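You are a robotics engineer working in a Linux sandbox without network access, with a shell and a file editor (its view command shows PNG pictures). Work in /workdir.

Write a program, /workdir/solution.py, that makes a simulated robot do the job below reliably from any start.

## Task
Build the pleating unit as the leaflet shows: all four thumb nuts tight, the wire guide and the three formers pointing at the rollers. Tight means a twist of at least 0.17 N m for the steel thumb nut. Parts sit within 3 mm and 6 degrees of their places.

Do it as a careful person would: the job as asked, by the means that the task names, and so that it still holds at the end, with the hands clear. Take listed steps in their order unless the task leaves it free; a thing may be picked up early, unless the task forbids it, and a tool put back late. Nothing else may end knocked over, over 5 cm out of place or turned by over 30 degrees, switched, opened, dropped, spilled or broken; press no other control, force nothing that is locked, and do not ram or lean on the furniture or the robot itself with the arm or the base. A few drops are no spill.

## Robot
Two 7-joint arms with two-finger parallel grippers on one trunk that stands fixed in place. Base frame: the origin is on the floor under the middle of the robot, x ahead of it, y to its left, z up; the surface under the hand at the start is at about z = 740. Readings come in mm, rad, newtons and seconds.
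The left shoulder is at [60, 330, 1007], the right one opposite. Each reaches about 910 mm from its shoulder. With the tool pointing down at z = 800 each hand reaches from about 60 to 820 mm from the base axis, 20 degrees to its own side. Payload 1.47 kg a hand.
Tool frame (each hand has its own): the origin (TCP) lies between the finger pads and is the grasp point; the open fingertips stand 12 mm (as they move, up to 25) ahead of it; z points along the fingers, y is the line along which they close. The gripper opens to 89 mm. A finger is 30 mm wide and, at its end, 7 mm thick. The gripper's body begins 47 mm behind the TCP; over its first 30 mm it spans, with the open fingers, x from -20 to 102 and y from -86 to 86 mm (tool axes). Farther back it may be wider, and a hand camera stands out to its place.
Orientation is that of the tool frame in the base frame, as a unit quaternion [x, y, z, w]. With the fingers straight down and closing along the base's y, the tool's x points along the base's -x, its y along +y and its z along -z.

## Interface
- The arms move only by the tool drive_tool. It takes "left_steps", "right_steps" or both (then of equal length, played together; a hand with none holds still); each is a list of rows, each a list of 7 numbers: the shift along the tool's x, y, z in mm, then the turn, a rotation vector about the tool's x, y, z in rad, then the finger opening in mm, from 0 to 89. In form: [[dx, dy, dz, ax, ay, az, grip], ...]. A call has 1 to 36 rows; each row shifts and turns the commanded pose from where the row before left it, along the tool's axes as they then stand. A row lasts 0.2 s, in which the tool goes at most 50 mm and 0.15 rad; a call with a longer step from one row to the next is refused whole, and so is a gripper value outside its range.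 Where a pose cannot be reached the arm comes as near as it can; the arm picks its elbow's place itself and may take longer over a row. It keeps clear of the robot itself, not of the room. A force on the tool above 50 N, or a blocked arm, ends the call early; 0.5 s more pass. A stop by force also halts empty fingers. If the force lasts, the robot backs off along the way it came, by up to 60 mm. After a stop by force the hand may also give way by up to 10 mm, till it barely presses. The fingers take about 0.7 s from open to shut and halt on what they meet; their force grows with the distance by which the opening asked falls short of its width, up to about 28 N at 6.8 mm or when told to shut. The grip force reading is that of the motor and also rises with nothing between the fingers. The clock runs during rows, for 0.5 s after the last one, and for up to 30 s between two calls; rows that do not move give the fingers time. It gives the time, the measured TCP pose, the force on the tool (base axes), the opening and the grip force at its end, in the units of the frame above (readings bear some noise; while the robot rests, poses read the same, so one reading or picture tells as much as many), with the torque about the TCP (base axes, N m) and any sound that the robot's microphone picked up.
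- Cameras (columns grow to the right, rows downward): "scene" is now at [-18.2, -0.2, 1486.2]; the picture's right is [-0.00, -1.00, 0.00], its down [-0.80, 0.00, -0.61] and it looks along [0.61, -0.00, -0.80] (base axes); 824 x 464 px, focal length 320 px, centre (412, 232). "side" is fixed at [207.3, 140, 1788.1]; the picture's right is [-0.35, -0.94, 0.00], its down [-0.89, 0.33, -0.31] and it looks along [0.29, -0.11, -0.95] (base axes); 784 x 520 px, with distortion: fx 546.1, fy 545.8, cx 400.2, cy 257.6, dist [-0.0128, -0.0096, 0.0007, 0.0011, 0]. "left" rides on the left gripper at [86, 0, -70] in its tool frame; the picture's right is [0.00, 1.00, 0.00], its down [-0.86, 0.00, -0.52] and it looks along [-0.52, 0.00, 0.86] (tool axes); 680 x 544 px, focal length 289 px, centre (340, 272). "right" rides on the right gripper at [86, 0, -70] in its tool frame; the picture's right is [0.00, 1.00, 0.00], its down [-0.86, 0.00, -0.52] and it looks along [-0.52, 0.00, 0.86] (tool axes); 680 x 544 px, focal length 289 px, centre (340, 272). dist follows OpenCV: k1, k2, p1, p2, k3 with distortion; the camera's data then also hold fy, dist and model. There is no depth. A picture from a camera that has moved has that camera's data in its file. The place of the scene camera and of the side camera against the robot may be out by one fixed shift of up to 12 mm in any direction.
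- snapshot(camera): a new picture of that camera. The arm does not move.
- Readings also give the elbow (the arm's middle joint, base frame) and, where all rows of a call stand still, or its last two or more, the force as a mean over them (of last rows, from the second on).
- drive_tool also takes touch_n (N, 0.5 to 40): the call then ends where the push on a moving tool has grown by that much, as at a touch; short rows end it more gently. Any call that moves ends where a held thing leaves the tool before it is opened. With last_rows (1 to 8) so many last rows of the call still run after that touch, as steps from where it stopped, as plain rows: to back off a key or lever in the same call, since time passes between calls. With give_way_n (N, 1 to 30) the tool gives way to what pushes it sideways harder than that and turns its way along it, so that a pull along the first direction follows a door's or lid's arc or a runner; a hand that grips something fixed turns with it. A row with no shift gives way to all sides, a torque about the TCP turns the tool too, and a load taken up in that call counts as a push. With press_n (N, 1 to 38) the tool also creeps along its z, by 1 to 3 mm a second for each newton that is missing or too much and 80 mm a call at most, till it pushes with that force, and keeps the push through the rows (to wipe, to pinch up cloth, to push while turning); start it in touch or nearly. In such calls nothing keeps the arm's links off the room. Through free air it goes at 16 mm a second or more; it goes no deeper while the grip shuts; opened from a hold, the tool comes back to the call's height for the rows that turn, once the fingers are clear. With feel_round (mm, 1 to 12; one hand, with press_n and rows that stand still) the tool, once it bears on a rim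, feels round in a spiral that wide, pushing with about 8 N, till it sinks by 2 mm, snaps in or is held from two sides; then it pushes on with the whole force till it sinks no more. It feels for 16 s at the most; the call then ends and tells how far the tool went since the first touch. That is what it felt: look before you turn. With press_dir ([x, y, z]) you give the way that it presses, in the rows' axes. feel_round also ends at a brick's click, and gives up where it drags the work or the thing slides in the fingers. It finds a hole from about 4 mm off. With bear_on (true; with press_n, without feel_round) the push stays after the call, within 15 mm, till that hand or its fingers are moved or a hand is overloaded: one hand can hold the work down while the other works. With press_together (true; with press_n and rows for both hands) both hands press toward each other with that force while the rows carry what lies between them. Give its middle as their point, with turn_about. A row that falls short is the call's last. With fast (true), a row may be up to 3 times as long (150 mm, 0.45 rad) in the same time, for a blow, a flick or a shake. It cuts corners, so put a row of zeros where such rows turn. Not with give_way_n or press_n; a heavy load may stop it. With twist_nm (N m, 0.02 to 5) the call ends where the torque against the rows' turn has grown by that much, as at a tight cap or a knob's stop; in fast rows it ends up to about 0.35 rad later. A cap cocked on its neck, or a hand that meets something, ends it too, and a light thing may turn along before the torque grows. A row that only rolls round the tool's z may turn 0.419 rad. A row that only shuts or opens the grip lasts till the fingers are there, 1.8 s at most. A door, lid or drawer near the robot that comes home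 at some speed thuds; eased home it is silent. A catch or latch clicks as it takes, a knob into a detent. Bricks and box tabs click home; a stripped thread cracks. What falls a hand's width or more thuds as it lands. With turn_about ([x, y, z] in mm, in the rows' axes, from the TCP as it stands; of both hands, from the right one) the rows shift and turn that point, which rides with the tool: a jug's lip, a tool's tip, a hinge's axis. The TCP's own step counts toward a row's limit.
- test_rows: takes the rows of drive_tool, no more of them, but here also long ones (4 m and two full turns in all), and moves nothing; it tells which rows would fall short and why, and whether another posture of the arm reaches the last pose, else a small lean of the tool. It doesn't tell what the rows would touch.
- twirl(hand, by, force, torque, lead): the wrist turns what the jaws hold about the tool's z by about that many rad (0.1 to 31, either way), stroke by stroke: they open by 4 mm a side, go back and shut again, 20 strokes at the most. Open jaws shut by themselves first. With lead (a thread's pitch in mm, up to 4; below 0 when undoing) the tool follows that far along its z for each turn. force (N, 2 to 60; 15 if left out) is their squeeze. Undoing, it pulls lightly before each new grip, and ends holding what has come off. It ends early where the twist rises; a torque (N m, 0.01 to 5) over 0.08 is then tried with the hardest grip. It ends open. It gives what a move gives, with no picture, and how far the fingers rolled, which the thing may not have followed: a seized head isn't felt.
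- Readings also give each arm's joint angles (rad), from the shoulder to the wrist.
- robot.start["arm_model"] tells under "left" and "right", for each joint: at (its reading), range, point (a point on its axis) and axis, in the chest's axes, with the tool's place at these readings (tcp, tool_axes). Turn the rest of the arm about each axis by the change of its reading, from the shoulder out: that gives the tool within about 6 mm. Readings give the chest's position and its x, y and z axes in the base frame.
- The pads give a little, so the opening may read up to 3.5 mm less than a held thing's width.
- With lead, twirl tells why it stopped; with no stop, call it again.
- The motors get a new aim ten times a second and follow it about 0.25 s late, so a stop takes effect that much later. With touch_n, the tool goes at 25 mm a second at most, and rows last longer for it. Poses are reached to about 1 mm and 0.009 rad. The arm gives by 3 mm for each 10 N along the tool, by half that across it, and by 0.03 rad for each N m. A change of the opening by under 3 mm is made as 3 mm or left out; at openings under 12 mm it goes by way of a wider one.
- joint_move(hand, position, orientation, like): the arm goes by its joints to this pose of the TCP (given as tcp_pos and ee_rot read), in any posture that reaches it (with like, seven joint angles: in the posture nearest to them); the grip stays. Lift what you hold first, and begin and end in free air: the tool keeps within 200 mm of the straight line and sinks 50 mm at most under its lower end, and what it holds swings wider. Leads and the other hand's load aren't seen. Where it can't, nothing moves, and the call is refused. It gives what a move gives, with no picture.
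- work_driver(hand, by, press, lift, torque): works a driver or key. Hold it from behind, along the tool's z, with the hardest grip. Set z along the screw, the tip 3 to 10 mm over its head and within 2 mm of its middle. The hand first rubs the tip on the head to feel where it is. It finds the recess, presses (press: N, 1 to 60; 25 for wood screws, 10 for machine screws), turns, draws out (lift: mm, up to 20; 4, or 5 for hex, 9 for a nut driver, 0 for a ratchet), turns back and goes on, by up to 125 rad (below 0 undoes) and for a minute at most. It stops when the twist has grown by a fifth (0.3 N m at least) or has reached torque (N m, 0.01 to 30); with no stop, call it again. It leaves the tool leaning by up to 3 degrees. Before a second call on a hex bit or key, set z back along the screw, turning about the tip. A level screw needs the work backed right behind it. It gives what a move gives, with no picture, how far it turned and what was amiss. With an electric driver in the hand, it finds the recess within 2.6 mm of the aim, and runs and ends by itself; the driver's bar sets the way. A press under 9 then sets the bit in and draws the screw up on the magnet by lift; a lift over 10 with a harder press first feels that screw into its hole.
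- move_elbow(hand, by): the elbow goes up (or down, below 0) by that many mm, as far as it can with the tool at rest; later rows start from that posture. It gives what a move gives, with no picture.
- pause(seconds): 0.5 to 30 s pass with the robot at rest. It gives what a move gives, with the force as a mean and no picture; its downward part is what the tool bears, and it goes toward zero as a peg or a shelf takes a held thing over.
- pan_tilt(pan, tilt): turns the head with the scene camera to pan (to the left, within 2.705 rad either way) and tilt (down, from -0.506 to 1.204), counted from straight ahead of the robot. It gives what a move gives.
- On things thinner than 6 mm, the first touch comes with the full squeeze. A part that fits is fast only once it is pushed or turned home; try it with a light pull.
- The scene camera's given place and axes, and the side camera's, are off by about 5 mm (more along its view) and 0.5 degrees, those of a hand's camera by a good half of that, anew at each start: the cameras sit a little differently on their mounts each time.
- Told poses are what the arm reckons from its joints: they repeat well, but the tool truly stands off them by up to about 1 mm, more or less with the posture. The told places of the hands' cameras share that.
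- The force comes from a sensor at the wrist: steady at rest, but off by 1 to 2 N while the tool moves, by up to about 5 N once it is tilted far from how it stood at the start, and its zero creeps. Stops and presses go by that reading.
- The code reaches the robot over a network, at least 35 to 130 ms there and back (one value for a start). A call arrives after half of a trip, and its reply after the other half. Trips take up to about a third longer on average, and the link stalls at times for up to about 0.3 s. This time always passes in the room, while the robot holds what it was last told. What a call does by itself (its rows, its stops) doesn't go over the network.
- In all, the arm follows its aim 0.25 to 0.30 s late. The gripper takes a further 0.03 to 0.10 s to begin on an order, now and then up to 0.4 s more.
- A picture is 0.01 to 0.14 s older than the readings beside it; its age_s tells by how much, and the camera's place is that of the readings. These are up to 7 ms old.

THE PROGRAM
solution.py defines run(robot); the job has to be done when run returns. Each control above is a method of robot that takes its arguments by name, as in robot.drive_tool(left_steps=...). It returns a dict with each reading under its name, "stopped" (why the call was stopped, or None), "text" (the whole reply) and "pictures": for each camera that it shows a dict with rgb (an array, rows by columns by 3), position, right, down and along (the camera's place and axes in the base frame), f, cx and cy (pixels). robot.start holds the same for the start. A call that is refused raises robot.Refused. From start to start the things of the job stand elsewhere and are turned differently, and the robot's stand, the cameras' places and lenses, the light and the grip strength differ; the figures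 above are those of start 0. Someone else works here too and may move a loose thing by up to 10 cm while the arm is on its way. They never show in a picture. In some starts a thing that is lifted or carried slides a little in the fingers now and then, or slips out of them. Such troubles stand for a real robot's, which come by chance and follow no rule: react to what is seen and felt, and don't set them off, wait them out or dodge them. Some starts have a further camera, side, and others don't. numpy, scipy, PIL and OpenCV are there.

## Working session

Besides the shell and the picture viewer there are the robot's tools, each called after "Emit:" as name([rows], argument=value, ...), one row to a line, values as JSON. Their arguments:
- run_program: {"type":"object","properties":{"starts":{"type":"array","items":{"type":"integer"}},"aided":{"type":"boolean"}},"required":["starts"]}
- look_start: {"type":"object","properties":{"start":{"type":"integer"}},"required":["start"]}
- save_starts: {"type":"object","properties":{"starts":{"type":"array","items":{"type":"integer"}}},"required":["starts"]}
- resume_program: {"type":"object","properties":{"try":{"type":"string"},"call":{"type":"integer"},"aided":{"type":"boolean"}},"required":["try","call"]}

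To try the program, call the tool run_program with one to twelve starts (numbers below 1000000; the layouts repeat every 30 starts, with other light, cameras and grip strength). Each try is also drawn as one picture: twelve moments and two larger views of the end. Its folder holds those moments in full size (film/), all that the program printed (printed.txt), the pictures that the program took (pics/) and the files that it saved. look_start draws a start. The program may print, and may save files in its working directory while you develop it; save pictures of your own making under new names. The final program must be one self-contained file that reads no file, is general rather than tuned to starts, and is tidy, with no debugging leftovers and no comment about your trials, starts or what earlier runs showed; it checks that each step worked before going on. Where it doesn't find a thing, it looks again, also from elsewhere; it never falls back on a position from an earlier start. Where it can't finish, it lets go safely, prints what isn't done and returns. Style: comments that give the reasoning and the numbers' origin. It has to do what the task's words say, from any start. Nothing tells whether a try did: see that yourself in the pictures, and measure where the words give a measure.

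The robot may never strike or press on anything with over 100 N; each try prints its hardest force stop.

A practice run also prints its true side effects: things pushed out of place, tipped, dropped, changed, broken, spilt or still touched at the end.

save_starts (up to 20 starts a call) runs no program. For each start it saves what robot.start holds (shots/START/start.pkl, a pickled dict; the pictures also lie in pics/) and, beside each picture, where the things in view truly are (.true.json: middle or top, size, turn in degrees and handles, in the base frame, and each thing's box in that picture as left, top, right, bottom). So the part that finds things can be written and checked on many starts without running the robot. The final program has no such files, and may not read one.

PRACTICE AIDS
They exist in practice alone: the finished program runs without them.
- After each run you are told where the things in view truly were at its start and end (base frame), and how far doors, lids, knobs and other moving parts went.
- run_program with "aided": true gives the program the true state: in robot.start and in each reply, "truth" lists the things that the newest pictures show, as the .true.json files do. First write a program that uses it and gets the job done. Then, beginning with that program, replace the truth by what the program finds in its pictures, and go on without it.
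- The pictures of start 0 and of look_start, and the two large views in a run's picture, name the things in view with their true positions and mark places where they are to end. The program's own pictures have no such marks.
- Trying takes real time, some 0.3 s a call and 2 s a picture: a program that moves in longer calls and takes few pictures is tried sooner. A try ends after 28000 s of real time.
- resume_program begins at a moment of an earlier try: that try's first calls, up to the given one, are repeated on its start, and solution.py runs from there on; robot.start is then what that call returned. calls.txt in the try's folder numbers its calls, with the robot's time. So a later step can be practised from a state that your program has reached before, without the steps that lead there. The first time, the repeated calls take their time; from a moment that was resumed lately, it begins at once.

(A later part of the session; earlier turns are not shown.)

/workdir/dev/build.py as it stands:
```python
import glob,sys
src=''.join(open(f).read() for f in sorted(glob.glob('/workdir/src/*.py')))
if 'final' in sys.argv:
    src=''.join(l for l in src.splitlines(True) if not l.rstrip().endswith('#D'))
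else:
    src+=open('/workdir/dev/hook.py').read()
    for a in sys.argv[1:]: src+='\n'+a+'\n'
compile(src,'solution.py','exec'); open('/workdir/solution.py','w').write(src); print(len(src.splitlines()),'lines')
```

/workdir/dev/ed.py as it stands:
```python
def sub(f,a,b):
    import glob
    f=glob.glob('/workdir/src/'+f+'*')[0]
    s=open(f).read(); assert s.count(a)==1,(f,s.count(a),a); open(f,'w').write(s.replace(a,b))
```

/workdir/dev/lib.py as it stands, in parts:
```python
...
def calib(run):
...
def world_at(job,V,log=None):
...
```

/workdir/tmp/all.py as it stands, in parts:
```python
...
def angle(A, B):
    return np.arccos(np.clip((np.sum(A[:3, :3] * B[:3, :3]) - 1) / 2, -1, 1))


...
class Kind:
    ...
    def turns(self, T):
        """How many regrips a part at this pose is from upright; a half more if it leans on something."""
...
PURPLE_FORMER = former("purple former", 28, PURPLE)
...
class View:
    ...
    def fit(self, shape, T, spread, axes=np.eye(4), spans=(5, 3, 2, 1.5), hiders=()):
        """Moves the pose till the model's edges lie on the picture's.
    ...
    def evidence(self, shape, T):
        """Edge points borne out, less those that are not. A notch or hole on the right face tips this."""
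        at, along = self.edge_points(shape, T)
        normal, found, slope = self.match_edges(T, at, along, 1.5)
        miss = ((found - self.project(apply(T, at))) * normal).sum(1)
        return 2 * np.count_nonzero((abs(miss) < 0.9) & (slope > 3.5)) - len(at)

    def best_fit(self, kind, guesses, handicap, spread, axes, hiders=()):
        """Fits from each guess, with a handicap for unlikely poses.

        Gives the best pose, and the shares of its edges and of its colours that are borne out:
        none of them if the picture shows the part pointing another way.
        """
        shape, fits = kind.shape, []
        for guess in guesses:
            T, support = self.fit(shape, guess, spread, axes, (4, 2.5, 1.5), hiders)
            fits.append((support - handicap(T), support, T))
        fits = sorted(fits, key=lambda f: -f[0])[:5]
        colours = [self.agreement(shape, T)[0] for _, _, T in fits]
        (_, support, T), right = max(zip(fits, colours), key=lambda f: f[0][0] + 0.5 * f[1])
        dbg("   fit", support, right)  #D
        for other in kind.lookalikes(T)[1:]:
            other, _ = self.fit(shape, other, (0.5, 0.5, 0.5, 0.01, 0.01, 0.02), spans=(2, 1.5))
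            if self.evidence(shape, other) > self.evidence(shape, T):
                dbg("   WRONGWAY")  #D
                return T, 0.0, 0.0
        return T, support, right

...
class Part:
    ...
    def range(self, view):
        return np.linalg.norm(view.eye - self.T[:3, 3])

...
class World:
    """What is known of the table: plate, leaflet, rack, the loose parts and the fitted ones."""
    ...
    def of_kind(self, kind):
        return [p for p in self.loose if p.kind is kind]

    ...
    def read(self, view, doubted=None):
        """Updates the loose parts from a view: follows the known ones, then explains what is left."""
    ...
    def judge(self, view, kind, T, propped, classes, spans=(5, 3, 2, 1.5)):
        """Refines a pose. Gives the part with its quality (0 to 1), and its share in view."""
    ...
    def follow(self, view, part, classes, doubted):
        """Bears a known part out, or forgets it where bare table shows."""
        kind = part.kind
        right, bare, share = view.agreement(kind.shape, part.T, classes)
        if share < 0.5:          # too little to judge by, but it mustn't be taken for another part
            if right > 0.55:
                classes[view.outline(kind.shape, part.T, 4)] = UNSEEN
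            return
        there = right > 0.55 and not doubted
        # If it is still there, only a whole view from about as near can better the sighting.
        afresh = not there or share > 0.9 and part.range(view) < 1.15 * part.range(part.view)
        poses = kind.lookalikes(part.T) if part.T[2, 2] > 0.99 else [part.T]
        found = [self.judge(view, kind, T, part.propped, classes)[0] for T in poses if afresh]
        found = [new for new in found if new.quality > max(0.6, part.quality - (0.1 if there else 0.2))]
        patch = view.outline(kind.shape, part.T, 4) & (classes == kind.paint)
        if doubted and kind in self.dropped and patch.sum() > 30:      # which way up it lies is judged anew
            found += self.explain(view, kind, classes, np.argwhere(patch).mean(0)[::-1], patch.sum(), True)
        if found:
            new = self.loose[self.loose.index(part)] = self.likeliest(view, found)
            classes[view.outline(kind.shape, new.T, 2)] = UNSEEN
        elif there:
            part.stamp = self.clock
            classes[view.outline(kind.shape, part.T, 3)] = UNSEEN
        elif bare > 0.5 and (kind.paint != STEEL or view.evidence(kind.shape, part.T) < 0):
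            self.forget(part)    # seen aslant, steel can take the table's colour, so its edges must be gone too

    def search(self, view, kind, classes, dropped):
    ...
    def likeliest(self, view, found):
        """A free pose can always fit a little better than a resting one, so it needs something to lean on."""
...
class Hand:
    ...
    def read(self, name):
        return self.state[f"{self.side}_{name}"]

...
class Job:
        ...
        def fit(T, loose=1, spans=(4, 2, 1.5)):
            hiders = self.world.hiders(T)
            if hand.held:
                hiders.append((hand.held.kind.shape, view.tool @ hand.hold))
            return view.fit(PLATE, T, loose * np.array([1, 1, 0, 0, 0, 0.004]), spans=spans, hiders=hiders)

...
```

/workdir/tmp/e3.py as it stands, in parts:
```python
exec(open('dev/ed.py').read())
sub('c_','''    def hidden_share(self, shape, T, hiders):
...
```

```bash
cd /workdir && cat tmp/k37.py; cat dev/lib.py | head -120; cat tmp/sm.sh
```

```text
exec(open('dev/lib.py').read())
run='020_start48'; job,V,rec=calib(run); W=world_at(job,V); W.dropped.add(PURPLE_FORMER)
W.loose=[p for p in W.loose if p.kind.family=='former' and p.kind is not PURPLE_FORMER]
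ims=[]; p=None
for n in (533,536,539,542,545,548,551,554):
    v=V[n](); W.read(v,p); p=W.of_kind(PURPLE_FORMER)[0]; print(n,p.T[:3,3],p.T[2,:3],p.kind.turns(p.T),round(p.quality,2),v.evidence(p.kind.shape,p.T))
    ims.append(crop(v,(783,-268,765),75,3,[(p.kind.shape,p.T)]))
show(ims,4,sc=.85)
import glob,pickle,sys,json,time
src=''.join(open(f).read() for f in sorted(glob.glob('/workdir/src/*.py')))
open('/workdir/tmp/all.py','w').write(src)
exec(compile(src,'/workdir/tmp/all.py','exec'))
np.set_printoptions(suppress=True,precision=2,linewidth=200)
def loadv(f,mount=None,tint=None):
    d=pickle.load(open(f,'rb')); p=d['pic']
    if p['rgb'].ndim<3: p['rgb']=cv2.imdecode(p['rgb'],1)
    h=d['cam']; v=View(p,np.array(d['state'][h+'_tcp_pos'],float),d['state'][h+'_opening'],mount,tint); v.truth=d.get('truth'); v.hand=h; v.told=np.array(p['position']); v.state=d['state']
    return v
PAL=np.array([[0,0,0],[190,220,190],[230,0,0],[255,120,0],[230,200,0],[0,150,0],[0,60,255],[150,0,220],[20,20,20],[90,90,140],[255,200,255],[0,0,0]],np.uint8)
def show(ims,cols,out='tmp/a.png',sc=1):
    ims=[np.clip(i,0,255).astype(np.uint8) for i in ims]
    while len(ims)%cols: ims.append(np.zeros_like(ims[0]))
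    im=np.vstack([np.hstack(ims[i:i+cols]) for i in range(0,len(ims),cols)])[:,:,::-1]
    cv2.imwrite(out,cv2.resize(im,None,fx=sc,fy=sc,interpolation=cv2.INTER_AREA))
def draw(v,items,sc=1,gain=1):
    im=np.clip(cv2.resize(v.rgb,None,fx=sc,fy=sc,interpolation=cv2.INTER_CUBIC)*gain,0,255).astype(np.uint8)
    for shape,T in items:
        at,_=v.edge_points(shape,T)
        for u in (v.project(apply(T,at))+.5)*sc-.5: cv2.circle(im,tuple(np.round(u).astype(int).tolist()),1 if sc>2 else 0,(255,0,255),-1)
    return im
NAMES={'gold saddle':GOLD_SADDLE,'black saddle':BLACK_SADDLE,'blue saddle':BLUE_SADDLE,'bare metal roller':BARE_ROLLER,'red rubber roller':RED_ROLLER,'steel thumb nut':NUT,'purple pleat former':PURPLE_FORMER,'green pleat former':GREEN_FORMER,'yellow pleat former':YELLOW_FORMER,'orange wire guide':WIRE_GUIDE}
def truthT(t):
    k=NAMES[t['name']]; T=pose(t['centre'],np.radians(t['yaw'])*Z)
    if k.family=='former': T=at_height(T@pose((0,-19.,0)),t['foot_top_z'][0])
    return k,T
def compare(W,truth,verbose=False):
    left=list(W.loose); out=[]; E=[]
    for t in truth:
        k,T=truthT(t); c=[p for p in left if p.kind is k and distance(p.T,T)<15]
        if not c: out.append(f'MISS {k.name} {T[:2,3]}'); continue
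        p=c[0]; left.remove(p); a=0 if k is NUT else min(np.linalg.norm(rotvec(inv(T)@p.T@w)) for w in k.twins); d=distance(p.T,T); E.append((d,p.quality))
        if verbose or d>4 or a>.08 or p.kind.turns(p.T): out.append(f'{k.name} d={p.T[:3,3]-T[:3,3]} a={a:.2f} rest={p.kind.turns(p.T)} q={p.quality:.2f}')
    out+=[f'EXTRA {p.kind.name} {p.T[:2,3]} q={p.quality:.2f} rest={p.kind.turns(p.T)}' for p in left]
    E=np.array(E); return f'n={len(E)} dmed={np.median(E[:,0]):.1f} qmin={E[:,1].min():.2f} qmed={np.median(E[:,1]):.2f} '+'; '.join(out)
import os
exec(open('/workdir/dev/hook.py').read())
_LOG=sys.stdout
def records(run):
    f=open(f'/workdir/runs/{run}/rec.pkl','rb'); start=pickle.load(f); out=[]
    while True:
        try: out.append(pickle.load(f))
        except EOFError: break
    files=sorted(glob.glob(f'/workdir/runs/{run}/pics/*.png'),key=lambda x:int(os.path.basename(x).split('_')[0])); files=[x for x in files if not os.path.basename(x).startswith('000')]
    snaps=[r for r in out if r[0]=='snapshot']
    assert len(files)==len(snaps),(len(files),len(snaps))
    for r,x in zip(snaps,files): r[2]['file']=x
    return start,out
class Done(BaseException): pass
class Replay:
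    replay=True
    class Refused(Exception): pass
    def __init__(s,run,stop=None):
        global _REC
        s.start,s.rec=records(run); s.n=0; s.t=0; s.stop=stop; s.truth={}; _REC=s
    def __getattr__(s,name):
        def call(**k):
            if s.n>=len(s.rec) or s.n==s.stop: raise Done('end')
            nm,kk,r=s.rec[s.n]
            if nm!=name or set(k)!=set(kk) or kk.get('camera')!=k.get('camera'): raise Done(f'diverged at {s.n}: {nm} vs {name}')
            s.n+=1
            if isinstance(r,str): raise s.Refused(r)
            s.t=r.get('time',s.t)
            for x in r.get('truth') or []: s.truth[x['name'],tuple(x['centre'])]=x
            if name=='snapshot':
                r=dict(r); r['pictures']={c:{**p,'rgb':cv2.imread(r['file'])[:,:,::-1].copy()} for c,p in r['pictures'].items()}
            return r
        return call
def replay(run,stop=None):
    R=Replay(run,stop); job=Job(R)
    try: job.build()
    except Done as e: print('replay:',e)
    return job,R
def snapviews(run,job=None):
    start,rec=records(run); st=dict(start); out={}
    for n,(nm,k,r) in enumerate(rec,1):
        if isinstance(r,str): continue
        if nm=='snapshot':
            h=k['camera']; H=job and [x for x in job.hands if x.side==h][0]
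            out[n]=(lambda r=r,h=h,p=st[h+'_tcp_pos'],o=st[h+'_opening'],H=H: View({**r['pictures'][h],'rgb':cv2.imread(r['file'])[:,:,::-1].copy()},np.array(p,float),max(o,0),H and H.mount,H and H.tint))
        else: st.update(r)
    return out
def calib(run):
    job=Job(Replay(run))
    for l in open(f'/workdir/runs/{run}/log.txt'):
        if 'calibrated' in l:
            side=l.split()[3]; a=[np.array(x.split(),float) for x in re.findall(r'\[([^\]t]*)\]',l)]
            yaw=float(l.split(']')[-1].split()[0])
            h=[h for h in job.hands if h.side==side][0]; h.mount=pose(a[0],a[1]*1e-3); h.plate=pose((*a[2],TABLE),yaw*1e-3*Z)
    V=snapviews(run,job); start,rec=records(run)
    for h in job.hands:
        h.tint=np.median([V[n]().tint for n in sorted(V)[:4] if rec[n-1][1]['camera']==h.side],0)
    return job,snapviews(run,job),rec
def crop(v,at,half,sc,items=(),gain=1.0):
    u=np.round(v.project(np.array(at,float))).astype(int); im=draw(v,items,sc,gain)
    im=np.pad(im,((half*sc,)*2,(half*sc,)*2,(0,0))); u=np.clip(u,0,v.size-1)
    return im[u[1]*sc:(u[1]+2*half)*sc,u[0]*sc:(u[0]+2*half)*sc]
def truth_at(rec,n):
    for r in rec[:n][::-1]:
        if not isinstance(r[2],str) and r[2].get('truth'): return r[2]['truth']
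def world_at(job,V,log=None):
    plate=between(job.hands[0].plate,job.hands[1].plate,.5)
    views=[V[k]() for k in sorted(V)[:12]]
    W=World(plate,find_leaflet(views,plate))
    for v in sorted(views,key=lambda v:-v.eye[2]):
        W.read(v)
        if log: log(W,v)
    return W
for d in runs/$1_start*; do echo "== $d plans $(grep -c ' PLAN' $d/log.txt) twirls $(grep -c '\] twirl' $d/log.txt)"; grep -E "TROUB|UNMAN|REFUSED|NOPLAN|felt|SLIPPED|Error" $d/log.txt | sed -E 's/^\[[0-9]+ t=[0-9]+\] //; s/\[.*//; s/-?[0-9.]+/#/g' | sort | uniq -c | sort -rn | cut -c1-140; done
```

```bash
cd /workdir && cp -r src /tmp/src_bak_ctx8 && cat > tmp/k38.py <<'E'
exec(open('dev/lib.py').read())
run='020_start48'; job,V,rec=calib(run); W=world_at(job,V); W.dropped.add(PURPLE_FORMER)
W.loose=[p for p in W.loose if p.kind.family=='former' and p.kind is not PURPLE_FORMER]
p=None
old=World.likeliest
def lk(self,view,found):
    r=old(self,view,found)
    if r.kind is PURPLE_FORMER:
        seen=[]
        for f in sorted(found,key=lambda f:-f.quality):
            if any(angle(f.T,s.T)<.3 for s in seen): continue
            seen.append(f)
            e2=p.view.evidence(f.kind.shape,p.view.fit(f.kind.shape,f.T,(1,1,1,.02,.02,.02),spans=(3,2,1.5))[0]) if p else 0
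            print('     ',f is r,f.T[:3,3],f.T[2,:3],f.T[:3,2],f.propped,round(f.quality,2),view.evidence(f.kind.shape,f.T),e2)
            if len(seen)>5: break
    return r
World.likeliest=lk
for n in (533,536,539,542,545,548,551,554):
    v=V[n](); W.read(v,p); p=W.of_kind(PURPLE_FORMER)[0]; print(n,p.T[:3,3],p.T[2,:3],p.T[:3,2],p.kind.turns(p.T),round(p.quality,2),v.evidence(p.kind.shape,p.T))
E
time python tmp/k38.py | grep -v '^\['
```

```text
      True [ 781.4  -281.28  751.8 ] [0. 1. 0.] [0.2  0.98 0.  ] False 0.89 148 0
      False [ 781.72 -281.    751.8 ] [1. 0. 0.] [0.19 0.98 0.  ] False 0.78 69 0
      False [ 781.62 -281.28  751.8 ] [-1.  0.  0.] [0.2  0.98 0.  ] False 0.77 93 0
      False [ 787.09 -253.54  751.8 ] [-1.  0.  0.] [-0.19 -0.98  0.  ] False 0.76 66 0
      False [ 787.15 -253.81  751.8 ] [1. 0. 0.] [-0.2  -0.98  0.  ] False 0.73 59 0
      False [ 784.06 -270.4   747.12] [ 0.   -0.59  0.81] [0.16 0.57 0.81] False 0.71 20 0
533 [ 781.4  -281.28  751.8 ] [0. 1. 0.] [0.2  0.98 0.  ] 1.0 0.89 148
      False [ 787.64 -253.66  751.8 ] [0. 1. 0.] [-0.22 -0.97  0.  ] False 0.86 94 72
      False [ 787.57 -253.7   751.8 ] [-1.  0.  0.] [-0.21 -0.98  0.  ] False 0.83 64 60
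      False [ 781.26 -280.93  751.8 ] [1. 0. 0.] [0.23 0.97 0.  ] False 0.81 69 85
      False [ 781.25 -281.06  751.8 ] [-1.  0.  0.] [0.23 0.97 0.  ] False 0.79 73 100
      False [ 782.17 -281.85  751.8 ] [0. 1. 0.] [0.12 0.99 0.  ] False 0.79 74 114
      False [ 787.99 -253.6   751.8 ] [1. 0. 0.] [-0.24 -0.97  0.  ] False 0.76 56 33
536 [ 787.64 -253.64  751.8 ] [0. 1. 0.] [-0.22 -0.97  0.  ] 1.0 0.85 98
      False [ 781.36 -280.55  751.8 ] [0. 1. 0.] [0.23 0.97 0.  ] False 0.91 143 104
      False [ 781.46 -280.51  751.8 ] [1. 0. 0.] [0.21 0.98 0.  ] False 0.85 122 67
      False [ 781.41 -280.5   751.8 ] [-1.  0.  0.] [0.21 0.98 0.  ] False 0.81 108 71
      False [ 803.09 -263.74  751.8 ] [1. 0. 0.] [-0.86  0.51  0.  ] False 0.75 41 -5
      False [ 782.04 -268.66  747.12] [ 0.   -0.59  0.81] [0.22 0.55 0.81] False 0.75 56 -36
      False [ 802.61 -262.25  751.8 ] [-1.  0.  0.] [-0.94  0.34  0.  ] False 0.75 9 -18
539 [ 781.41 -280.56  751.8 ] [0. 1. 0.] [0.22 0.98 0.  ] 1.0 0.91 143
      True [ 787.65 -253.58  751.8 ] [0. 1. 0.] [-0.22 -0.98  0.  ] False 0.88 119 91
      False [ 781.65 -282.16  751.8 ] [0. 1. 0.] [0.2  0.98 0.  ] False 0.87 90 143
      False [ 781.67 -281.03  751.8 ] [1. 0. 0.] [0.22 0.98 0.  ] False 0.85 76 116
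      False [ 781.69 -280.87  751.8 ] [-1.  0.  0.] [0.21 0.98 0.  ] False 0.83 80 112
      False [ 787.74 -253.49  751.8 ] [-1.  0.  0.] [-0.22 -0.98  0.  ] False 0.83 67 61
      False [ 772.35 -267.3   751.8 ] [-1.  0.  0.] [ 0.98 -0.18  0.  ] False 0.79 72 50
542 [ 787.65 -253.58  751.8 ] [0. 1. 0.] [-0.22 -0.98  0.  ] 1.0 0.88 119
      True [ 781.48 -280.71  751.8 ] [0. 1. 0.] [0.22 0.98 0.  ] False 0.9 141 103
      False [ 781.54 -280.68  751.8 ] [1. 0. 0.] [0.2  0.98 0.  ] False 0.84 120 82
      False [ 781.48 -280.68  751.8 ] [-1.  0.  0.] [0.21 0.98 0.  ] False 0.81 118 78
      False [ 782.1  -268.72  747.12] [ 0.   -0.59  0.81] [0.23 0.55 0.81] False 0.78 66 -24
      False [ 803.03 -262.7   751.8 ] [0. 1. 0.] [-0.93  0.37  0.  ] False 0.75 8 40
      False [ 803.48 -263.79  751.8 ] [1. 0. 0.] [-0.87  0.49  0.  ] False 0.75 43 -13
545 [ 781.48 -280.71  751.8 ] [0. 1. 0.] [0.22 0.98 0.  ] 1.0 0.9 141
      False [ 780.01 -280.27  753.97] [0.18 0.98 0.03] [0.23 0.97 0.03] True 0.89 110 9
      False [ 787.33 -253.61  751.8 ] [0. 1. 0.] [-0.22 -0.97  0.  ] False 0.82 74 93
      False [ 787.56 -251.28  754.82] [-0.99 -0.05 -0.13] [-0.21 -0.97 -0.13] True 0.81 62 15
      False [ 781.19 -280.99  751.8 ] [1. 0. 0.] [0.22 0.98 0.  ] False 0.79 59 122
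      True [ 770.26 -268.12  751.8 ] [0. 1. 0.] [1.   0.01 0.  ] False 0.78 85 -13
      False [ 781.08 -281.07  751.8 ] [-1.  0.  0.] [0.22 0.98 0.  ] False 0.78 65 116
548 [ 770.26 -268.12  751.8 ] [0. 1. 0.] [1.   0.01 0.  ] 1.0 0.78 85
      False [ 782.66 -281.53  752.92] [-0.11  0.99 -0.04] [ 0.2   0.98 -0.04] True 0.91 95 34
      True [ 782.85 -281.53  753.53] [ 0.99  0.13 -0.04] [ 0.2   0.98 -0.04] True 0.88 95 44
      False [ 789.3  -254.39  752.05] [-0.98  0.19  0.03] [-0.21 -0.98  0.03] True 0.85 70 27
      False [ 784.58 -281.78  756.21] [ 0.21  0.98 -0.01] [ 0.23  0.97 -0.01] True 0.82 58 30
      False [ 785.26 -281.65  763.85] [ 0.95 -0.33 -0.03] [ 0.21  0.98 -0.03] True 0.8 51 1
      False [ 774.06 -268.31  751.8 ] [-1.  0.  0.] [ 1.   -0.07  0.  ] False 0.79 30 3
551 [ 782.85 -281.53  753.53] [ 0.99  0.13 -0.04] [ 0.2   0.98 -0.04] 2.5 0.88 95
      False [ 781.33 -280.63  751.8 ] [0. 1. 0.] [0.21 0.98 0.  ] False 0.9 111 84
      False [ 772.3  -266.66  751.8 ] [-1.  0.  0.] [ 0.98 -0.21  0.  ] False 0.72 40 50
      False [ 772.75 -266.54  751.8 ] [0. 1. 0.] [ 0.98 -0.22  0.  ] False 0.72 32 55
      False [ 784.12 -269.43  747.12] [ 0.   -0.59  0.81] [ 0.54 -0.24  0.81] False 0.71 24 -50
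      False [ 782.32 -280.27  755.36] [ 0.99  0.14 -0.03] [ 0.21  0.98 -0.03] True 0.7 38 37
      False [ 779.17 -281.07  751.8 ] [0. 1. 0.] [0.56 0.83 0.  ] False 0.7 16 -34
554 [ 781.64 -280.75  751.8 ] [0. 1. 0.] [0.18 0.98 0.  ] 1.0 0.88 115
real	0m47.793s
user	0m42.698s
sys	0m0.674s
```

```bash
cd /workdir && python - <<'E'
exec(open('dev/ed.py').read())
sub('d_','''        if found:
            new = self.loose[self.loose.index(part)] = self.likeliest(view, found)
            classes''','''        if found:
            new = self.likeliest(view, found)
            turned = kind.family == "former" and angle(new.T, part.T) > 0.3
            if turned and right > 0.55 and part.range(part.view) < 1.3 * part.range(view):
                # A blade seen edge-on hardly shows, so the earlier view has a say too.
                old = self.judge(view, kind, part.T, part.propped, classes)[0]
                new = max(new, old, key=lambda p: sum(v.evidence_near(kind.shape, p.T) for v in (view, part.view)))
            self.loose[self.loose.index(part)] = new
            classes''')
sub('c_','''    def best_fit(self''','''    def evidence_near(self, shape, T):
        """The same for a pose that comes from another picture or fit, and may be off by a millimetre."""
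        return self.evidence(shape, self.fit(shape, T, (1, 1, 1, 0.02, 0.02, 0.02), spans=(3, 2, 1.5))[0])

    def best_fit(self''')
E
time python tmp/k37.py | grep -v '^\['
```

```text
533 [ 781.4  -281.28  751.8 ] [0. 1. 0.] 1.0 0.89 148
536 [ 781.4  -282.19  751.8 ] [0. 1. 0.] 1.0 0.78 74
539 [ 781.37 -280.56  751.8 ] [0. 1. 0.] 1.0 0.92 143
542 [ 781.64 -282.16  751.8 ] [0. 1. 0.] 1.0 0.86 88
545 [ 781.47 -280.73  751.8 ] [0. 1. 0.] 1.0 0.9 143
548 [ 781.14 -282.28  751.8 ] [0. 1. 0.] 1.0 0.76 50
551 [ 781.78 -281.36  751.8 ] [0. 1. 0.] 1.0 0.83 62
554 [ 781.52 -280.7   751.8 ] [0. 1. 0.] 1.0 0.88 125
real	0m49.304s
user	0m43.586s
sys	0m1.110s
```

```bash
cd /workdir && python dev/build.py
```

```text
2123 lines
```

Emit:
run_program(starts=[73,80,51,52,53,54,55,56,58,59])

```text
start 73: the program ran to its end; ended at 1507 s after 604 calls; force stops 0; side effects: none; picture: runs/021_start73/film.png
truly, at the start (base frame, mm): gold saddle middle [474.0, -45.0, 751.0], turned 81.0 degrees; gold saddle middle [379.0, -214.0, 751.0], turned 16.0 degrees; bare metal roller middle [698.0, 481.0, 764.0], turned -93.0 degrees; black saddle middle [410.0, 492.0, 756.0], turned -124.0 degrees; black saddle middle [493.0, -177.0, 756.0], turned -11.0 degrees; red rubber roller middle [766.0, 477.0, 764.0], turned -93.0 degrees; blue saddle middle [593.0, 419.0, 748.0], turned -111.0 degrees; blue saddle middle [780.0, -109.0, 748.0], turned -17.0 degrees; orange wire guide middle [704.0, -212.0, 761.0], turned -112.0 degrees; yellow pleat former middle [739.0, 109.0, 758.0], turned 129.0 degrees; green pleat former middle [753.0, -277.0, 756.0], turned -90.0 degrees; purple pleat former middle [753.0, -14.0, 755.0], turned 35.0 degrees; steel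 thumb nut middle [577.0, -24.0, 747.0], turned -95.0 degrees; steel thumb nut middle [552.0, -102.0, 747.0], turned 9.0 degrees; steel thumb nut middle [632.0, -180.0, 747.0], turned -123.0 degrees; steel thumb nut middle [566.0, -229.0, 747.0], turned 142.0 degrees
truly, at the end (base frame, mm): gold saddle middle [639.0, 262.0, 765.0], turned 90.0 degrees; gold saddle middle [637.0, 38.0, 765.0], turned -90.0 degrees; bare metal roller middle [638.0, 150.0, 775.0], turned 90.0 degrees; black saddle middle [638.0, 37.0, 792.0], turned -90.0 degrees; black saddle middle [638.0, 262.0, 792.0], turned 90.0 degrees; red rubber roller middle [638.0, 150.0, 808.0], turned 90.0 degrees; blue saddle middle [638.0, 262.0, 816.0], turned -90.0 degrees; blue saddle middle [638.0, 38.0, 816.0], turned -90.0 degrees; orange wire guide middle [571.0, 216.0, 775.0], turned -90.0 degrees; yellow pleat former middle [570.0, 172.0, 772.0], turned -90.0 degrees; green pleat former middle [571.0, 128.0, 770.0], turned -90.0 degrees; purple pleat former middle [571.0, 84.0, 769.0], turned -90.0 degrees; steel thumb nut middle [612.0, 262.0, 831.0], turned -38.0 degrees; steel thumb nut middle [611.0, 38.0, 831.0], turned -28.0 degrees; steel thumb nut middle [663.0, 38.0, 831.0], turned -154.0 degrees; steel thumb nut middle [664.0, 262.0, 831.0], turned -148.0 degrees

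start 80: the program ran to its end; ended at 1842 s after 610 calls; force stops 0; side effects: none; picture: runs/021_start80/film.png
truly, at the start (base frame, mm): gold saddle middle [739.0, 21.0, 751.0], turned 62.0 degrees; gold saddle middle [412.0, -89.0, 751.0], turned 138.0 degrees; bare metal roller middle [571.0, 337.0, 764.0], turned -91.0 degrees; black saddle middle [476.0, 262.0, 756.0], turned 154.0 degrees; black saddle middle [421.0, -344.0, 756.0], turned 2.0 degrees; red rubber roller middle [639.0, 335.0, 764.0], turned -91.0 degrees; blue saddle middle [745.0, 356.0, 748.0], turned -179.0 degrees; blue saddle middle [467.0, 62.0, 748.0], turned 158.0 degrees; orange wire guide middle [655.0, -260.0, 761.0], turned -80.0 degrees; yellow pleat former middle [741.0, -156.0, 758.0], turned -46.0 degrees; green pleat former middle [604.0, -322.0, 756.0], turned -121.0 degrees; purple pleat former middle [742.0, -253.0, 755.0], turned -68.0 degrees; steel thumb nut middle [627.0, -203.0, 747.0], turned -89.0 degrees; steel thumb nut middle [513.0, -222.0, 747.0], turned 83.0 degrees; steel thumb nut middle [539.0, -310.0, 747.0], turned 27.0 degrees; steel thumb nut middle [556.0, -411.0, 747.0], turned -65.0 degrees
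truly, at the end (base frame, mm): gold saddle middle [638.0, 112.0, 765.0], turned 89.0 degrees; gold saddle middle [636.0, -112.0, 765.0], turned 90.0 degrees; bare metal roller middle [637.0, -1.0, 775.0], turned 90.0 degrees; black saddle middle [638.0, 112.0, 792.0], turned 90.0 degrees; black saddle middle [637.0, -113.0, 792.0], turned 90.0 degrees; red rubber roller middle [637.0, 2.0, 808.0], turned 90.0 degrees; blue saddle middle [638.0, 112.0, 816.0], turned 89.0 degrees; blue saddle middle [638.0, -111.0, 816.0], turned 89.0 degrees; orange wire guide middle [571.0, 67.0, 775.0], turned -90.0 degrees; yellow pleat former middle [570.0, 23.0, 772.0], turned -90.0 degrees; green pleat former middle [571.0, -21.0, 770.0], turned -90.0 degrees; purple pleat former middle [570.0, -65.0, 769.0], turned -90.0 degrees; steel thumb nut middle [663.0, -112.0, 831.0], turned -112.0 degrees; steel thumb nut middle [612.0, 112.0, 831.0], turned 61.0 degrees; steel thumb nut middle [611.0, -112.0, 831.0], turned 8.0 degrees; steel thumb nut middle [664.0, 112.0, 831.0], turned 13.0 degrees

start 51: the program ran to its end; ended at 1821 s after 660 calls; force stops 0; side effects: none; picture: runs/021_start51/film.png
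truly, at the start (base frame, mm): gold saddle middle [834.0, 395.0, 751.0], turned 136.0 degrees; gold saddle middle [429.0, 36.0, 751.0], turned 147.0 degrees; bare metal roller middle [600.0, 402.0, 764.0], turned -101.0 degrees; black saddle middle [464.0, 159.0, 756.0], turned -123.0 degrees; black saddle middle [488.0, -141.0, 756.0], turned 112.0 degrees; red rubber roller middle [667.0, 389.0, 764.0], turned -101.0 degrees; blue saddle middle [472.0, 267.0, 748.0], turned 179.0 degrees; blue saddle middle [750.0, 65.0, 748.0], turned 12.0 degrees; orange wire guide middle [681.0, -212.0, 761.0], turned 7.0 degrees; yellow pleat former middle [753.0, -112.0, 758.0], turned 14.0 degrees; green pleat former middle [756.0, -316.0, 756.0], turned -168.0 degrees; purple pleat former middle [678.0, -144.0, 755.0], turned -102.0 degrees; steel thumb nut middle [564.0, -127.0, 747.0], turned -78.0 degrees; steel thumb nut middle [463.0, -85.0, 747.0], turned 14.0 degrees; steel thumb nut middle [468.0, -214.0, 747.0], turned 160.0 degrees; steel thumb nut middle [511.0, -368.0, 747.0], turned 94.0 degrees
truly, at the end (base frame, mm): gold saddle middle [637.0, 162.0, 765.0], turned 90.0 degrees; gold saddle middle [636.0, -63.0, 765.0], turned 90.0 degrees; bare metal roller middle [637.0, 50.0, 775.0], turned 90.0 degrees; black saddle middle [638.0, 161.0, 792.0], turned -90.0 degrees; black saddle middle [637.0, -62.0, 792.0], turned 90.0 degrees; red rubber roller middle [637.0, 50.0, 808.0], turned 90.0 degrees; blue saddle middle [637.0, 162.0, 816.0], turned -90.0 degrees; blue saddle middle [637.0, -63.0, 816.0], turned 90.0 degrees; orange wire guide middle [571.0, 117.0, 775.0], turned -90.0 degrees; yellow pleat former middle [570.0, 73.0, 772.0], turned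 -90.0 degrees; green pleat former middle [570.0, 28.0, 770.0], turned -91.0 degrees; purple pleat former middle [570.0, -15.0, 769.0], turned -90.0 degrees; steel thumb nut middle [664.0, 162.0, 831.0], turned -83.0 degrees; steel thumb nut middle [663.0, -62.0, 831.0], turned -30.0 degrees; steel thumb nut middle [611.0, -62.0, 831.0], turned 132.0 degrees; steel thumb nut middle [612.0, 162.0, 831.0], turned -180.0 degrees

start 52: the program ran to its end; ended at 1906 s after 763 calls; force stops 0; side effects: none; picture: runs/021_start52/film.png
truly, at the start (base frame, mm): gold saddle middle [370.0, 26.0, 751.0], turned 98.0 degrees; gold saddle middle [783.0, -423.0, 751.0], turned -88.0 degrees; bare metal roller middle [644.0, 341.0, 764.0], turned -84.0 degrees; black saddle middle [820.0, 314.0, 756.0], turned -177.0 degrees; black saddle middle [835.0, -332.0, 756.0], turned -166.0 degrees; red rubber roller middle [711.0, 349.0, 764.0], turned -84.0 degrees; blue saddle middle [510.0, 411.0, 748.0], turned 152.0 degrees; blue saddle middle [449.0, 62.0, 748.0], turned 152.0 degrees; orange wire guide middle [756.0, -317.0, 761.0], turned -96.0 degrees; yellow pleat former middle [594.0, -208.0, 758.0], turned 65.0 degrees; green pleat former middle [587.0, -382.0, 756.0], turned -52.0 degrees; purple pleat former middle [716.0, -241.0, 755.0], turned -123.0 degrees; steel thumb nut middle [425.0, -186.0, 747.0], turned -93.0 degrees; steel thumb nut middle [552.0, -279.0, 747.0], turned -169.0 degrees; steel thumb nut middle [493.0, -235.0, 747.0], turned 34.0 degrees; steel thumb nut middle [542.0, -465.0, 747.0], turned -110.0 degrees
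truly, at the end (base frame, mm): gold saddle middle [638.0, 112.0, 765.0], turned 90.0 degrees; gold saddle middle [637.0, -113.0, 765.0], turned -90.0 degrees; bare metal roller middle [638.0, 1.0, 775.0], turned -90.0 degrees; black saddle middle [639.0, 111.0, 792.0], turned 90.0 degrees; black saddle middle [638.0, -111.0, 792.0], turned -90.0 degrees; red rubber roller middle [638.0, 0.0, 808.0], turned -90.0 degrees; blue saddle middle [638.0, 112.0, 816.0], turned -91.0 degrees; blue saddle middle [638.0, -112.0, 816.0], turned 90.0 degrees; orange wire guide middle [570.0, 67.0, 775.0], turned -90.0 degrees; yellow pleat former middle [571.0, 22.0, 772.0], turned -90.0 degrees; green pleat former middle [571.0, -22.0, 770.0], turned -90.0 degrees; purple pleat former middle [571.0, -65.0, 769.0], turned -90.0 degrees; steel thumb nut middle [612.0, 112.0, 831.0], turned -50.0 degrees; steel thumb nut middle [664.0, 112.0, 831.0], turned 3.0 degrees; steel thumb nut middle [663.0, -112.0, 831.0], turned 8.0 degrees; steel thumb nut middle [611.0, -112.0, 831.0], turned -104.0 degrees

start 53: the program ran to its end; ended at 1899 s after 614 calls; force stops 0; side effects: none; picture: runs/021_start53/film.png
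truly, at the start (base frame, mm): gold saddle middle [565.0, 576.0, 751.0], turned 62.0 degrees; gold saddle middle [494.0, -145.0, 751.0], turned 87.0 degrees; bare metal roller middle [652.0, 484.0, 764.0], turned -95.0 degrees; black saddle middle [389.0, 359.0, 756.0], turned -157.0 degrees; black saddle middle [710.0, 166.0, 756.0], turned -172.0 degrees; red rubber roller middle [719.0, 478.0, 764.0], turned -95.0 degrees; blue saddle middle [475.0, 319.0, 748.0], turned -176.0 degrees; blue saddle middle [597.0, -210.0, 748.0], turned -176.0 degrees; orange wire guide middle [833.0, -130.0, 761.0], turned -22.0 degrees; yellow pleat former middle [655.0, -33.0, 758.0], turned -68.0 degrees; green pleat former middle [633.0, -296.0, 756.0], turned -51.0 degrees; purple pleat former middle [720.0, -40.0, 755.0], turned -8.0 degrees; steel thumb nut middle [740.0, 46.0, 747.0], turned -51.0 degrees; steel thumb nut middle [498.0, -50.0, 747.0], turned -39.0 degrees; steel thumb nut middle [485.0, -1.0, 747.0], turned -8.0 degrees; steel thumb nut middle [540.0, -212.0, 747.0], turned -171.0 degrees
truly, at the end (base frame, mm): gold saddle middle [638.0, 261.0, 765.0], turned 90.0 degrees; gold saddle middle [638.0, 38.0, 765.0], turned 90.0 degrees; bare metal roller middle [638.0, 150.0, 775.0], turned 90.0 degrees; black saddle middle [638.0, 38.0, 792.0], turned -90.0 degrees; black saddle middle [637.0, 262.0, 792.0], turned -90.0 degrees; red rubber roller middle [637.0, 150.0, 808.0], turned 90.0 degrees; blue saddle middle [637.0, 261.0, 816.0], turned -90.0 degrees; blue saddle middle [638.0, 38.0, 816.0], turned 90.0 degrees; orange wire guide middle [570.0, 216.0, 775.0], turned -90.0 degrees; yellow pleat former middle [571.0, 172.0, 772.0], turned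 -90.0 degrees; green pleat former middle [571.0, 128.0, 770.0], turned -90.0 degrees; purple pleat former middle [571.0, 84.0, 769.0], turned -90.0 degrees; steel thumb nut middle [664.0, 262.0, 831.0], turned -2.0 degrees; steel thumb nut middle [612.0, 38.0, 831.0], turned -80.0 degrees; steel thumb nut middle [612.0, 262.0, 831.0], turned 31.0 degrees; steel thumb nut middle [664.0, 38.0, 831.0], turned 150.0 degrees

start 54: the program ran to its end; ended at 1552 s after 565 calls; force stops 0; side effects: none; picture: runs/021_start54/film.png
truly, at the start (base frame, mm): gold saddle middle [386.0, 205.0, 751.0], turned -22.0 degrees; gold saddle middle [433.0, -200.0, 751.0], turned -136.0 degrees; bare metal roller middle [673.0, 241.0, 764.0], turned -110.0 degrees; black saddle middle [409.0, -78.0, 756.0], turned 171.0 degrees; black saddle middle [479.0, 16.0, 756.0], turned -15.0 degrees; red rubber roller middle [738.0, 218.0, 764.0], turned -110.0 degrees; blue saddle middle [486.0, 133.0, 748.0], turned -9.0 degrees; blue saddle middle [483.0, -292.0, 748.0], turned 128.0 degrees; orange wire guide middle [712.0, -414.0, 761.0], turned -153.0 degrees; yellow pleat former middle [746.0, -180.0, 758.0], turned -109.0 degrees; green pleat former middle [533.0, -456.0, 756.0], turned 165.0 degrees; purple pleat former middle [743.0, -283.0, 755.0], turned -71.0 degrees; steel thumb nut middle [499.0, -224.0, 747.0], turned -69.0 degrees; steel thumb nut middle [650.0, -347.0, 747.0], turned 126.0 degrees; steel thumb nut middle [506.0, -370.0, 747.0], turned 147.0 degrees; steel thumb nut middle [471.0, -445.0, 747.0], turned 45.0 degrees
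truly, at the end (base frame, mm): gold saddle middle [637.0, -162.0, 765.0], turned -90.0 degrees; gold saddle middle [637.0, 63.0, 765.0], turned -90.0 degrees; bare metal roller middle [638.0, -50.0, 775.0], turned 90.0 degrees; black saddle middle [638.0, 63.0, 792.0], turned 90.0 degrees; black saddle middle [638.0, -162.0, 792.0], turned -90.0 degrees; red rubber roller middle [638.0, -50.0, 808.0], turned 90.0 degrees; blue saddle middle [639.0, 62.0, 816.0], turned -90.0 degrees; blue saddle middle [638.0, -162.0, 816.0], turned 91.0 degrees; orange wire guide middle [571.0, 16.0, 775.0], turned -90.0 degrees; yellow pleat former middle [571.0, -28.0, 772.0], turned -90.0 degrees; green pleat former middle [571.0, -72.0, 770.0], turned -90.0 degrees; purple pleat former middle [571.0, -116.0, 769.0], turned -90.0 degrees; steel thumb nut middle [612.0, 62.0, 831.0], turned -94.0 degrees; steel thumb nut middle [612.0, -162.0, 831.0], turned 119.0 degrees; steel thumb nut middle [664.0, 62.0, 831.0], turned -165.0 degrees; steel thumb nut middle [664.0, -162.0, 831.0], turned 48.0 degrees

start 55: the program ran to its end; ended at 1836 s after 717 calls; force stops 0; side effects: none; picture: runs/021_start55/film.png
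truly, at the start (base frame, mm): gold saddle middle [476.0, -35.0, 751.0], turned 62.0 degrees; gold saddle middle [460.0, -191.0, 751.0], turned -132.0 degrees; bare metal roller middle [716.0, 242.0, 764.0], turned -73.0 degrees; black saddle middle [807.0, 26.0, 756.0], turned -99.0 degrees; black saddle middle [539.0, -196.0, 756.0], turned 14.0 degrees; red rubber roller middle [781.0, 261.0, 764.0], turned -73.0 degrees; blue saddle middle [502.0, 152.0, 748.0], turned -157.0 degrees; blue saddle middle [549.0, -535.0, 748.0], turned 13.0 degrees; orange wire guide middle [679.0, -304.0, 761.0], turned -69.0 degrees; yellow pleat former middle [682.0, -237.0, 758.0], turned 86.0 degrees; green pleat former middle [758.0, -529.0, 756.0], turned 135.0 degrees; purple pleat former middle [818.0, -311.0, 755.0], turned -65.0 degrees; steel thumb nut middle [586.0, -243.0, 747.0], turned 4.0 degrees; steel thumb nut middle [586.0, -334.0, 747.0], turned -117.0 degrees; steel thumb nut middle [536.0, -312.0, 747.0], turned -126.0 degrees; steel thumb nut middle [740.0, -421.0, 747.0], turned -95.0 degrees
truly, at the end (base frame, mm): gold saddle middle [687.0, -162.0, 765.0], turned 89.0 degrees; gold saddle middle [688.0, 62.0, 765.0], turned -91.0 degrees; bare metal roller middle [687.0, -50.0, 775.0], turned 90.0 degrees; black saddle middle [687.0, 62.0, 792.0], turned -90.0 degrees; black saddle middle [687.0, -162.0, 792.0], turned -90.0 degrees; red rubber roller middle [687.0, -50.0, 808.0], turned -90.0 degrees; blue saddle middle [687.0, 62.0, 816.0], turned -90.0 degrees; blue saddle middle [687.0, -162.0, 816.0], turned 90.0 degrees; orange wire guide middle [620.0, 17.0, 775.0], turned -90.0 degrees; yellow pleat former middle [621.0, -28.0, 772.0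], turned -90.0 degrees; green pleat former middle [621.0, -71.0, 770.0], turned -90.0 degrees; purple pleat former middle [620.0, -116.0, 769.0], turned -90.0 degrees; steel thumb nut middle [662.0, 62.0, 831.0], turned 50.0 degrees; steel thumb nut middle [661.0, -162.0, 831.0], turned -115.0 degrees; steel thumb nut middle [713.0, -162.0, 831.0], turned -136.0 degrees; steel thumb nut middle [714.0, 62.0, 831.0], turned -51.0 degrees

start 56: the program ran to its end; ended at 1680 s after 671 calls; force stops 0; side effects: none; picture: runs/021_start56/film.png
truly, at the start (base frame, mm): gold saddle middle [501.0, -43.0, 751.0], turned -112.0 degrees; gold saddle middle [798.0, -98.0, 751.0], turned 6.0 degrees; bare metal roller middle [661.0, 284.0, 764.0], turned -94.0 degrees; black saddle middle [422.0, 86.0, 756.0], turned -17.0 degrees; black saddle middle [508.0, -166.0, 756.0], turned 80.0 degrees; red rubber roller middle [728.0, 280.0, 764.0], turned -94.0 degrees; blue saddle middle [539.0, 284.0, 748.0], turned 84.0 degrees; blue saddle middle [499.0, 93.0, 748.0], turned 76.0 degrees; orange wire guide middle [763.0, -397.0, 761.0], turned -102.0 degrees; yellow pleat former middle [819.0, -178.0, 758.0], turned 121.0 degrees; green pleat former middle [637.0, -363.0, 756.0], turned -13.0 degrees; purple pleat former middle [773.0, -296.0, 755.0], turned -107.0 degrees; steel thumb nut middle [685.0, -247.0, 747.0], turned -119.0 degrees; steel thumb nut middle [580.0, -316.0, 747.0], turned 115.0 degrees; steel thumb nut middle [629.0, -284.0, 747.0], turned 147.0 degrees; steel thumb nut middle [569.0, -410.0, 747.0], turned -100.0 degrees
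truly, at the end (base frame, mm): gold saddle middle [687.0, 63.0, 765.0], turned -90.0 degrees; gold saddle middle [687.0, -162.0, 765.0], turned 90.0 degrees; bare metal roller middle [687.0, -51.0, 775.0], turned 90.0 degrees; black saddle middle [688.0, -162.0, 792.0], turned -90.0 degrees; black saddle middle [687.0, 63.0, 792.0], turned 90.0 degrees; red rubber roller middle [687.0, -50.0, 808.0], turned 90.0 degrees; blue saddle middle [687.0, 63.0, 816.0], turned 90.0 degrees; blue saddle middle [687.0, -161.0, 816.0], turned 90.0 degrees; orange wire guide middle [621.0, 16.0, 775.0], turned -90.0 degrees; yellow pleat former middle [620.0, -28.0, 772.0], turned -90.0 degrees; green pleat former middle [621.0, -71.0, 770.0], turned -90.0 degrees; purple pleat former middle [620.0, -116.0, 769.0], turned -90.0 degrees; steel thumb nut middle [713.0, 62.0, 831.0], turned -70.0 degrees; steel thumb nut middle [661.0, 62.0, 831.0], turned 167.0 degrees; steel thumb nut middle [714.0, -162.0, 831.0], turned 136.0 degrees; steel thumb nut middle [662.0, -162.0, 831.0], turned -106.0 degrees

start 58: the program ran to its end; ended at 1898 s after 725 calls; force stops 0; side effects: none; picture: runs/021_start58/film.png
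truly, at the start (base frame, mm): gold saddle middle [536.0, 258.0, 751.0], turned -161.0 degrees; gold saddle middle [487.0, -299.0, 751.0], turned 23.0 degrees; bare metal roller middle [682.0, 333.0, 764.0], turned -77.0 degrees; black saddle middle [782.0, 11.0, 756.0], turned -89.0 degrees; black saddle middle [587.0, -319.0, 756.0], turned 138.0 degrees; red rubber roller middle [748.0, 348.0, 764.0], turned -77.0 degrees; blue saddle middle [545.0, 389.0, 748.0], turned 100.0 degrees; blue saddle middle [505.0, 83.0, 748.0], turned 129.0 degrees; orange wire guide middle [781.0, -253.0, 761.0], turned 76.0 degrees; yellow pleat former middle [757.0, -123.0, 758.0], turned -76.0 degrees; green pleat former middle [726.0, -369.0, 756.0], turned -41.0 degrees; purple pleat former middle [776.0, -178.0, 755.0], turned -93.0 degrees; steel thumb nut middle [560.0, -153.0, 747.0], turned -78.0 degrees; steel thumb nut middle [671.0, -150.0, 747.0], turned -103.0 degrees; steel thumb nut middle [608.0, -141.0, 747.0], turned 131.0 degrees; steel thumb nut middle [702.0, -279.0, 747.0], turned -110.0 degrees
truly, at the end (base frame, mm): gold saddle middle [688.0, 163.0, 765.0], turned -90.0 degrees; gold saddle middle [688.0, -61.0, 765.0], turned 90.0 degrees; bare metal roller middle [688.0, 50.0, 775.0], turned -90.0 degrees; black saddle middle [687.0, 162.0, 792.0], turned -90.0 degrees; black saddle middle [687.0, -62.0, 792.0], turned 90.0 degrees; red rubber roller middle [687.0, 50.0, 808.0], turned -90.0 degrees; blue saddle middle [687.0, 163.0, 816.0], turned 90.0 degrees; blue saddle middle [687.0, -62.0, 816.0], turned 90.0 degrees; orange wire guide middle [621.0, 116.0, 775.0], turned -90.0 degrees; yellow pleat former middle [621.0, 73.0, 772.0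], turned -90.0 degrees; green pleat former middle [621.0, 28.0, 770.0], turned -90.0 degrees; purple pleat former middle [621.0, -15.0, 769.0], turned -90.0 degrees; steel thumb nut middle [714.0, -62.0, 831.0], turned -117.0 degrees; steel thumb nut middle [662.0, -62.0, 831.0], turned -130.0 degrees; steel thumb nut middle [714.0, 162.0, 831.0], turned 94.0 degrees; steel thumb nut middle [662.0, 162.0, 831.0], turned -52.0 degrees

start 59: the program ran to its end; ended at 1921 s after 705 calls; force stops 0; side effects: none; picture: runs/021_start59/film.png
truly, at the start (base frame, mm): gold saddle middle [381.0, 42.0, 751.0], turned 146.0 degrees; gold saddle middle [416.0, -225.0, 751.0], turned 44.0 degrees; bare metal roller middle [539.0, 277.0, 764.0], turned -78.0 degrees; black saddle middle [462.0, -73.0, 756.0], turned -130.0 degrees; black saddle middle [541.0, -276.0, 756.0], turned -30.0 degrees; red rubber roller middle [605.0, 292.0, 764.0], turned -78.0 degrees; blue saddle middle [745.0, 335.0, 748.0], turned 29.0 degrees; blue saddle middle [383.0, -324.0, 748.0], turned 90.0 degrees; orange wire guide middle [772.0, -298.0, 761.0], turned -94.0 degrees; yellow pleat former middle [734.0, -191.0, 758.0], turned 140.0 degrees; green pleat former middle [609.0, -356.0, 756.0], turned 121.0 degrees; purple pleat former middle [613.0, -247.0, 755.0], turned 157.0 degrees; steel thumb nut middle [483.0, -182.0, 747.0], turned 112.0 degrees; steel thumb nut middle [659.0, -168.0, 747.0], turned -78.0 degrees; steel thumb nut middle [483.0, -308.0, 747.0], turned 118.0 degrees; steel thumb nut middle [525.0, -408.0, 747.0], turned 166.0 degrees
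truly, at the end (base frame, mm): gold saddle middle [637.0, -112.0, 765.0], turned 90.0 degrees; gold saddle middle [638.0, 112.0, 765.0], turned 90.0 degrees; bare metal roller middle [638.0, 1.0, 775.0], turned -90.0 degrees; black saddle middle [638.0, 112.0, 792.0], turned -90.0 degrees; black saddle middle [638.0, -111.0, 792.0], turned -90.0 degrees; red rubber roller middle [638.0, 0.0, 808.0], turned -90.0 degrees; blue saddle middle [638.0, 112.0, 816.0], turned 90.0 degrees; blue saddle middle [638.0, -112.0, 816.0], turned 90.0 degrees; orange wire guide middle [571.0, 67.0, 775.0], turned -90.0 degrees; yellow pleat former middle [571.0, 23.0, 772.0], turned -90.0 degrees; green pleat former middle [570.0, -21.0, 770.0], turned -90.0 degrees; purple pleat former middle [570.0, -65.0, 769.0], turned -90.0 degrees; steel thumb nut middle [611.0, -112.0, 831.0], turned 89.0 degrees; steel thumb nut middle [612.0, 112.0, 831.0], turned -27.0 degrees; steel thumb nut middle [663.0, -112.0, 831.0], turned 112.0 degrees; steel thumb nut middle [664.0, 112.0, 831.0], turned -111.0 degrees
```

```bash
cd /workdir && bash tmp/sm.sh 021; for d in runs/021_start*; do echo $d; cat $d/printed.txt | tail -3 | cut -c1-200; grep -c WRONGWAY $d/log.txt; done
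```

```text
== runs/021_start51 plans 21 twirls 17
      1 UNMANAGED right 
      1 TROUBLE the thumb nut slipped out of the fingers
      1 SLIPPED 
== runs/021_start52 plans 25 twirls 16
      2 TROUBLE the gold saddle slipped out of the fingers
      2 SLIPPED 
      1 TROUBLE the thumb nut slipped out of the fingers
      1 TROUBLE the blue saddle slipped out of the fingers
== runs/021_start53 plans 17 twirls 19
== runs/021_start54 plans 17 twirls 15
== runs/021_start55 plans 26 twirls 14
      1 UNMANAGED right 
      1 TROUBLE the purple former slipped out of the fingers
== runs/021_start56 plans 20 twirls 14
      1 TROUBLE the yellow former slipped out of the fingers
== runs/021_start58 plans 23 twirls 16
      1 TROUBLE the yellow former slipped out of the fingers
      1 TROUBLE the thumb nut slipped out of the fingers
== runs/021_start59 plans 20 twirls 18
      1 TROUBLE the thumb nut slipped out of the fingers
      1 TROUBLE the purple former slipped out of the fingers
== runs/021_start73 plans 19 twirls 15
      1 TROUBLE the fingers did not close properly on the thumb nut
      1    felt # , #]
== runs/021_start80 plans 17 twirls 19
runs/021_start51
0
runs/021_start52
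0
runs/021_start53
0
runs/021_start54
0
runs/021_start55
1
runs/021_start56
0
runs/021_start58
0
runs/021_start59
0
runs/021_start73
0
runs/021_start80
0
```

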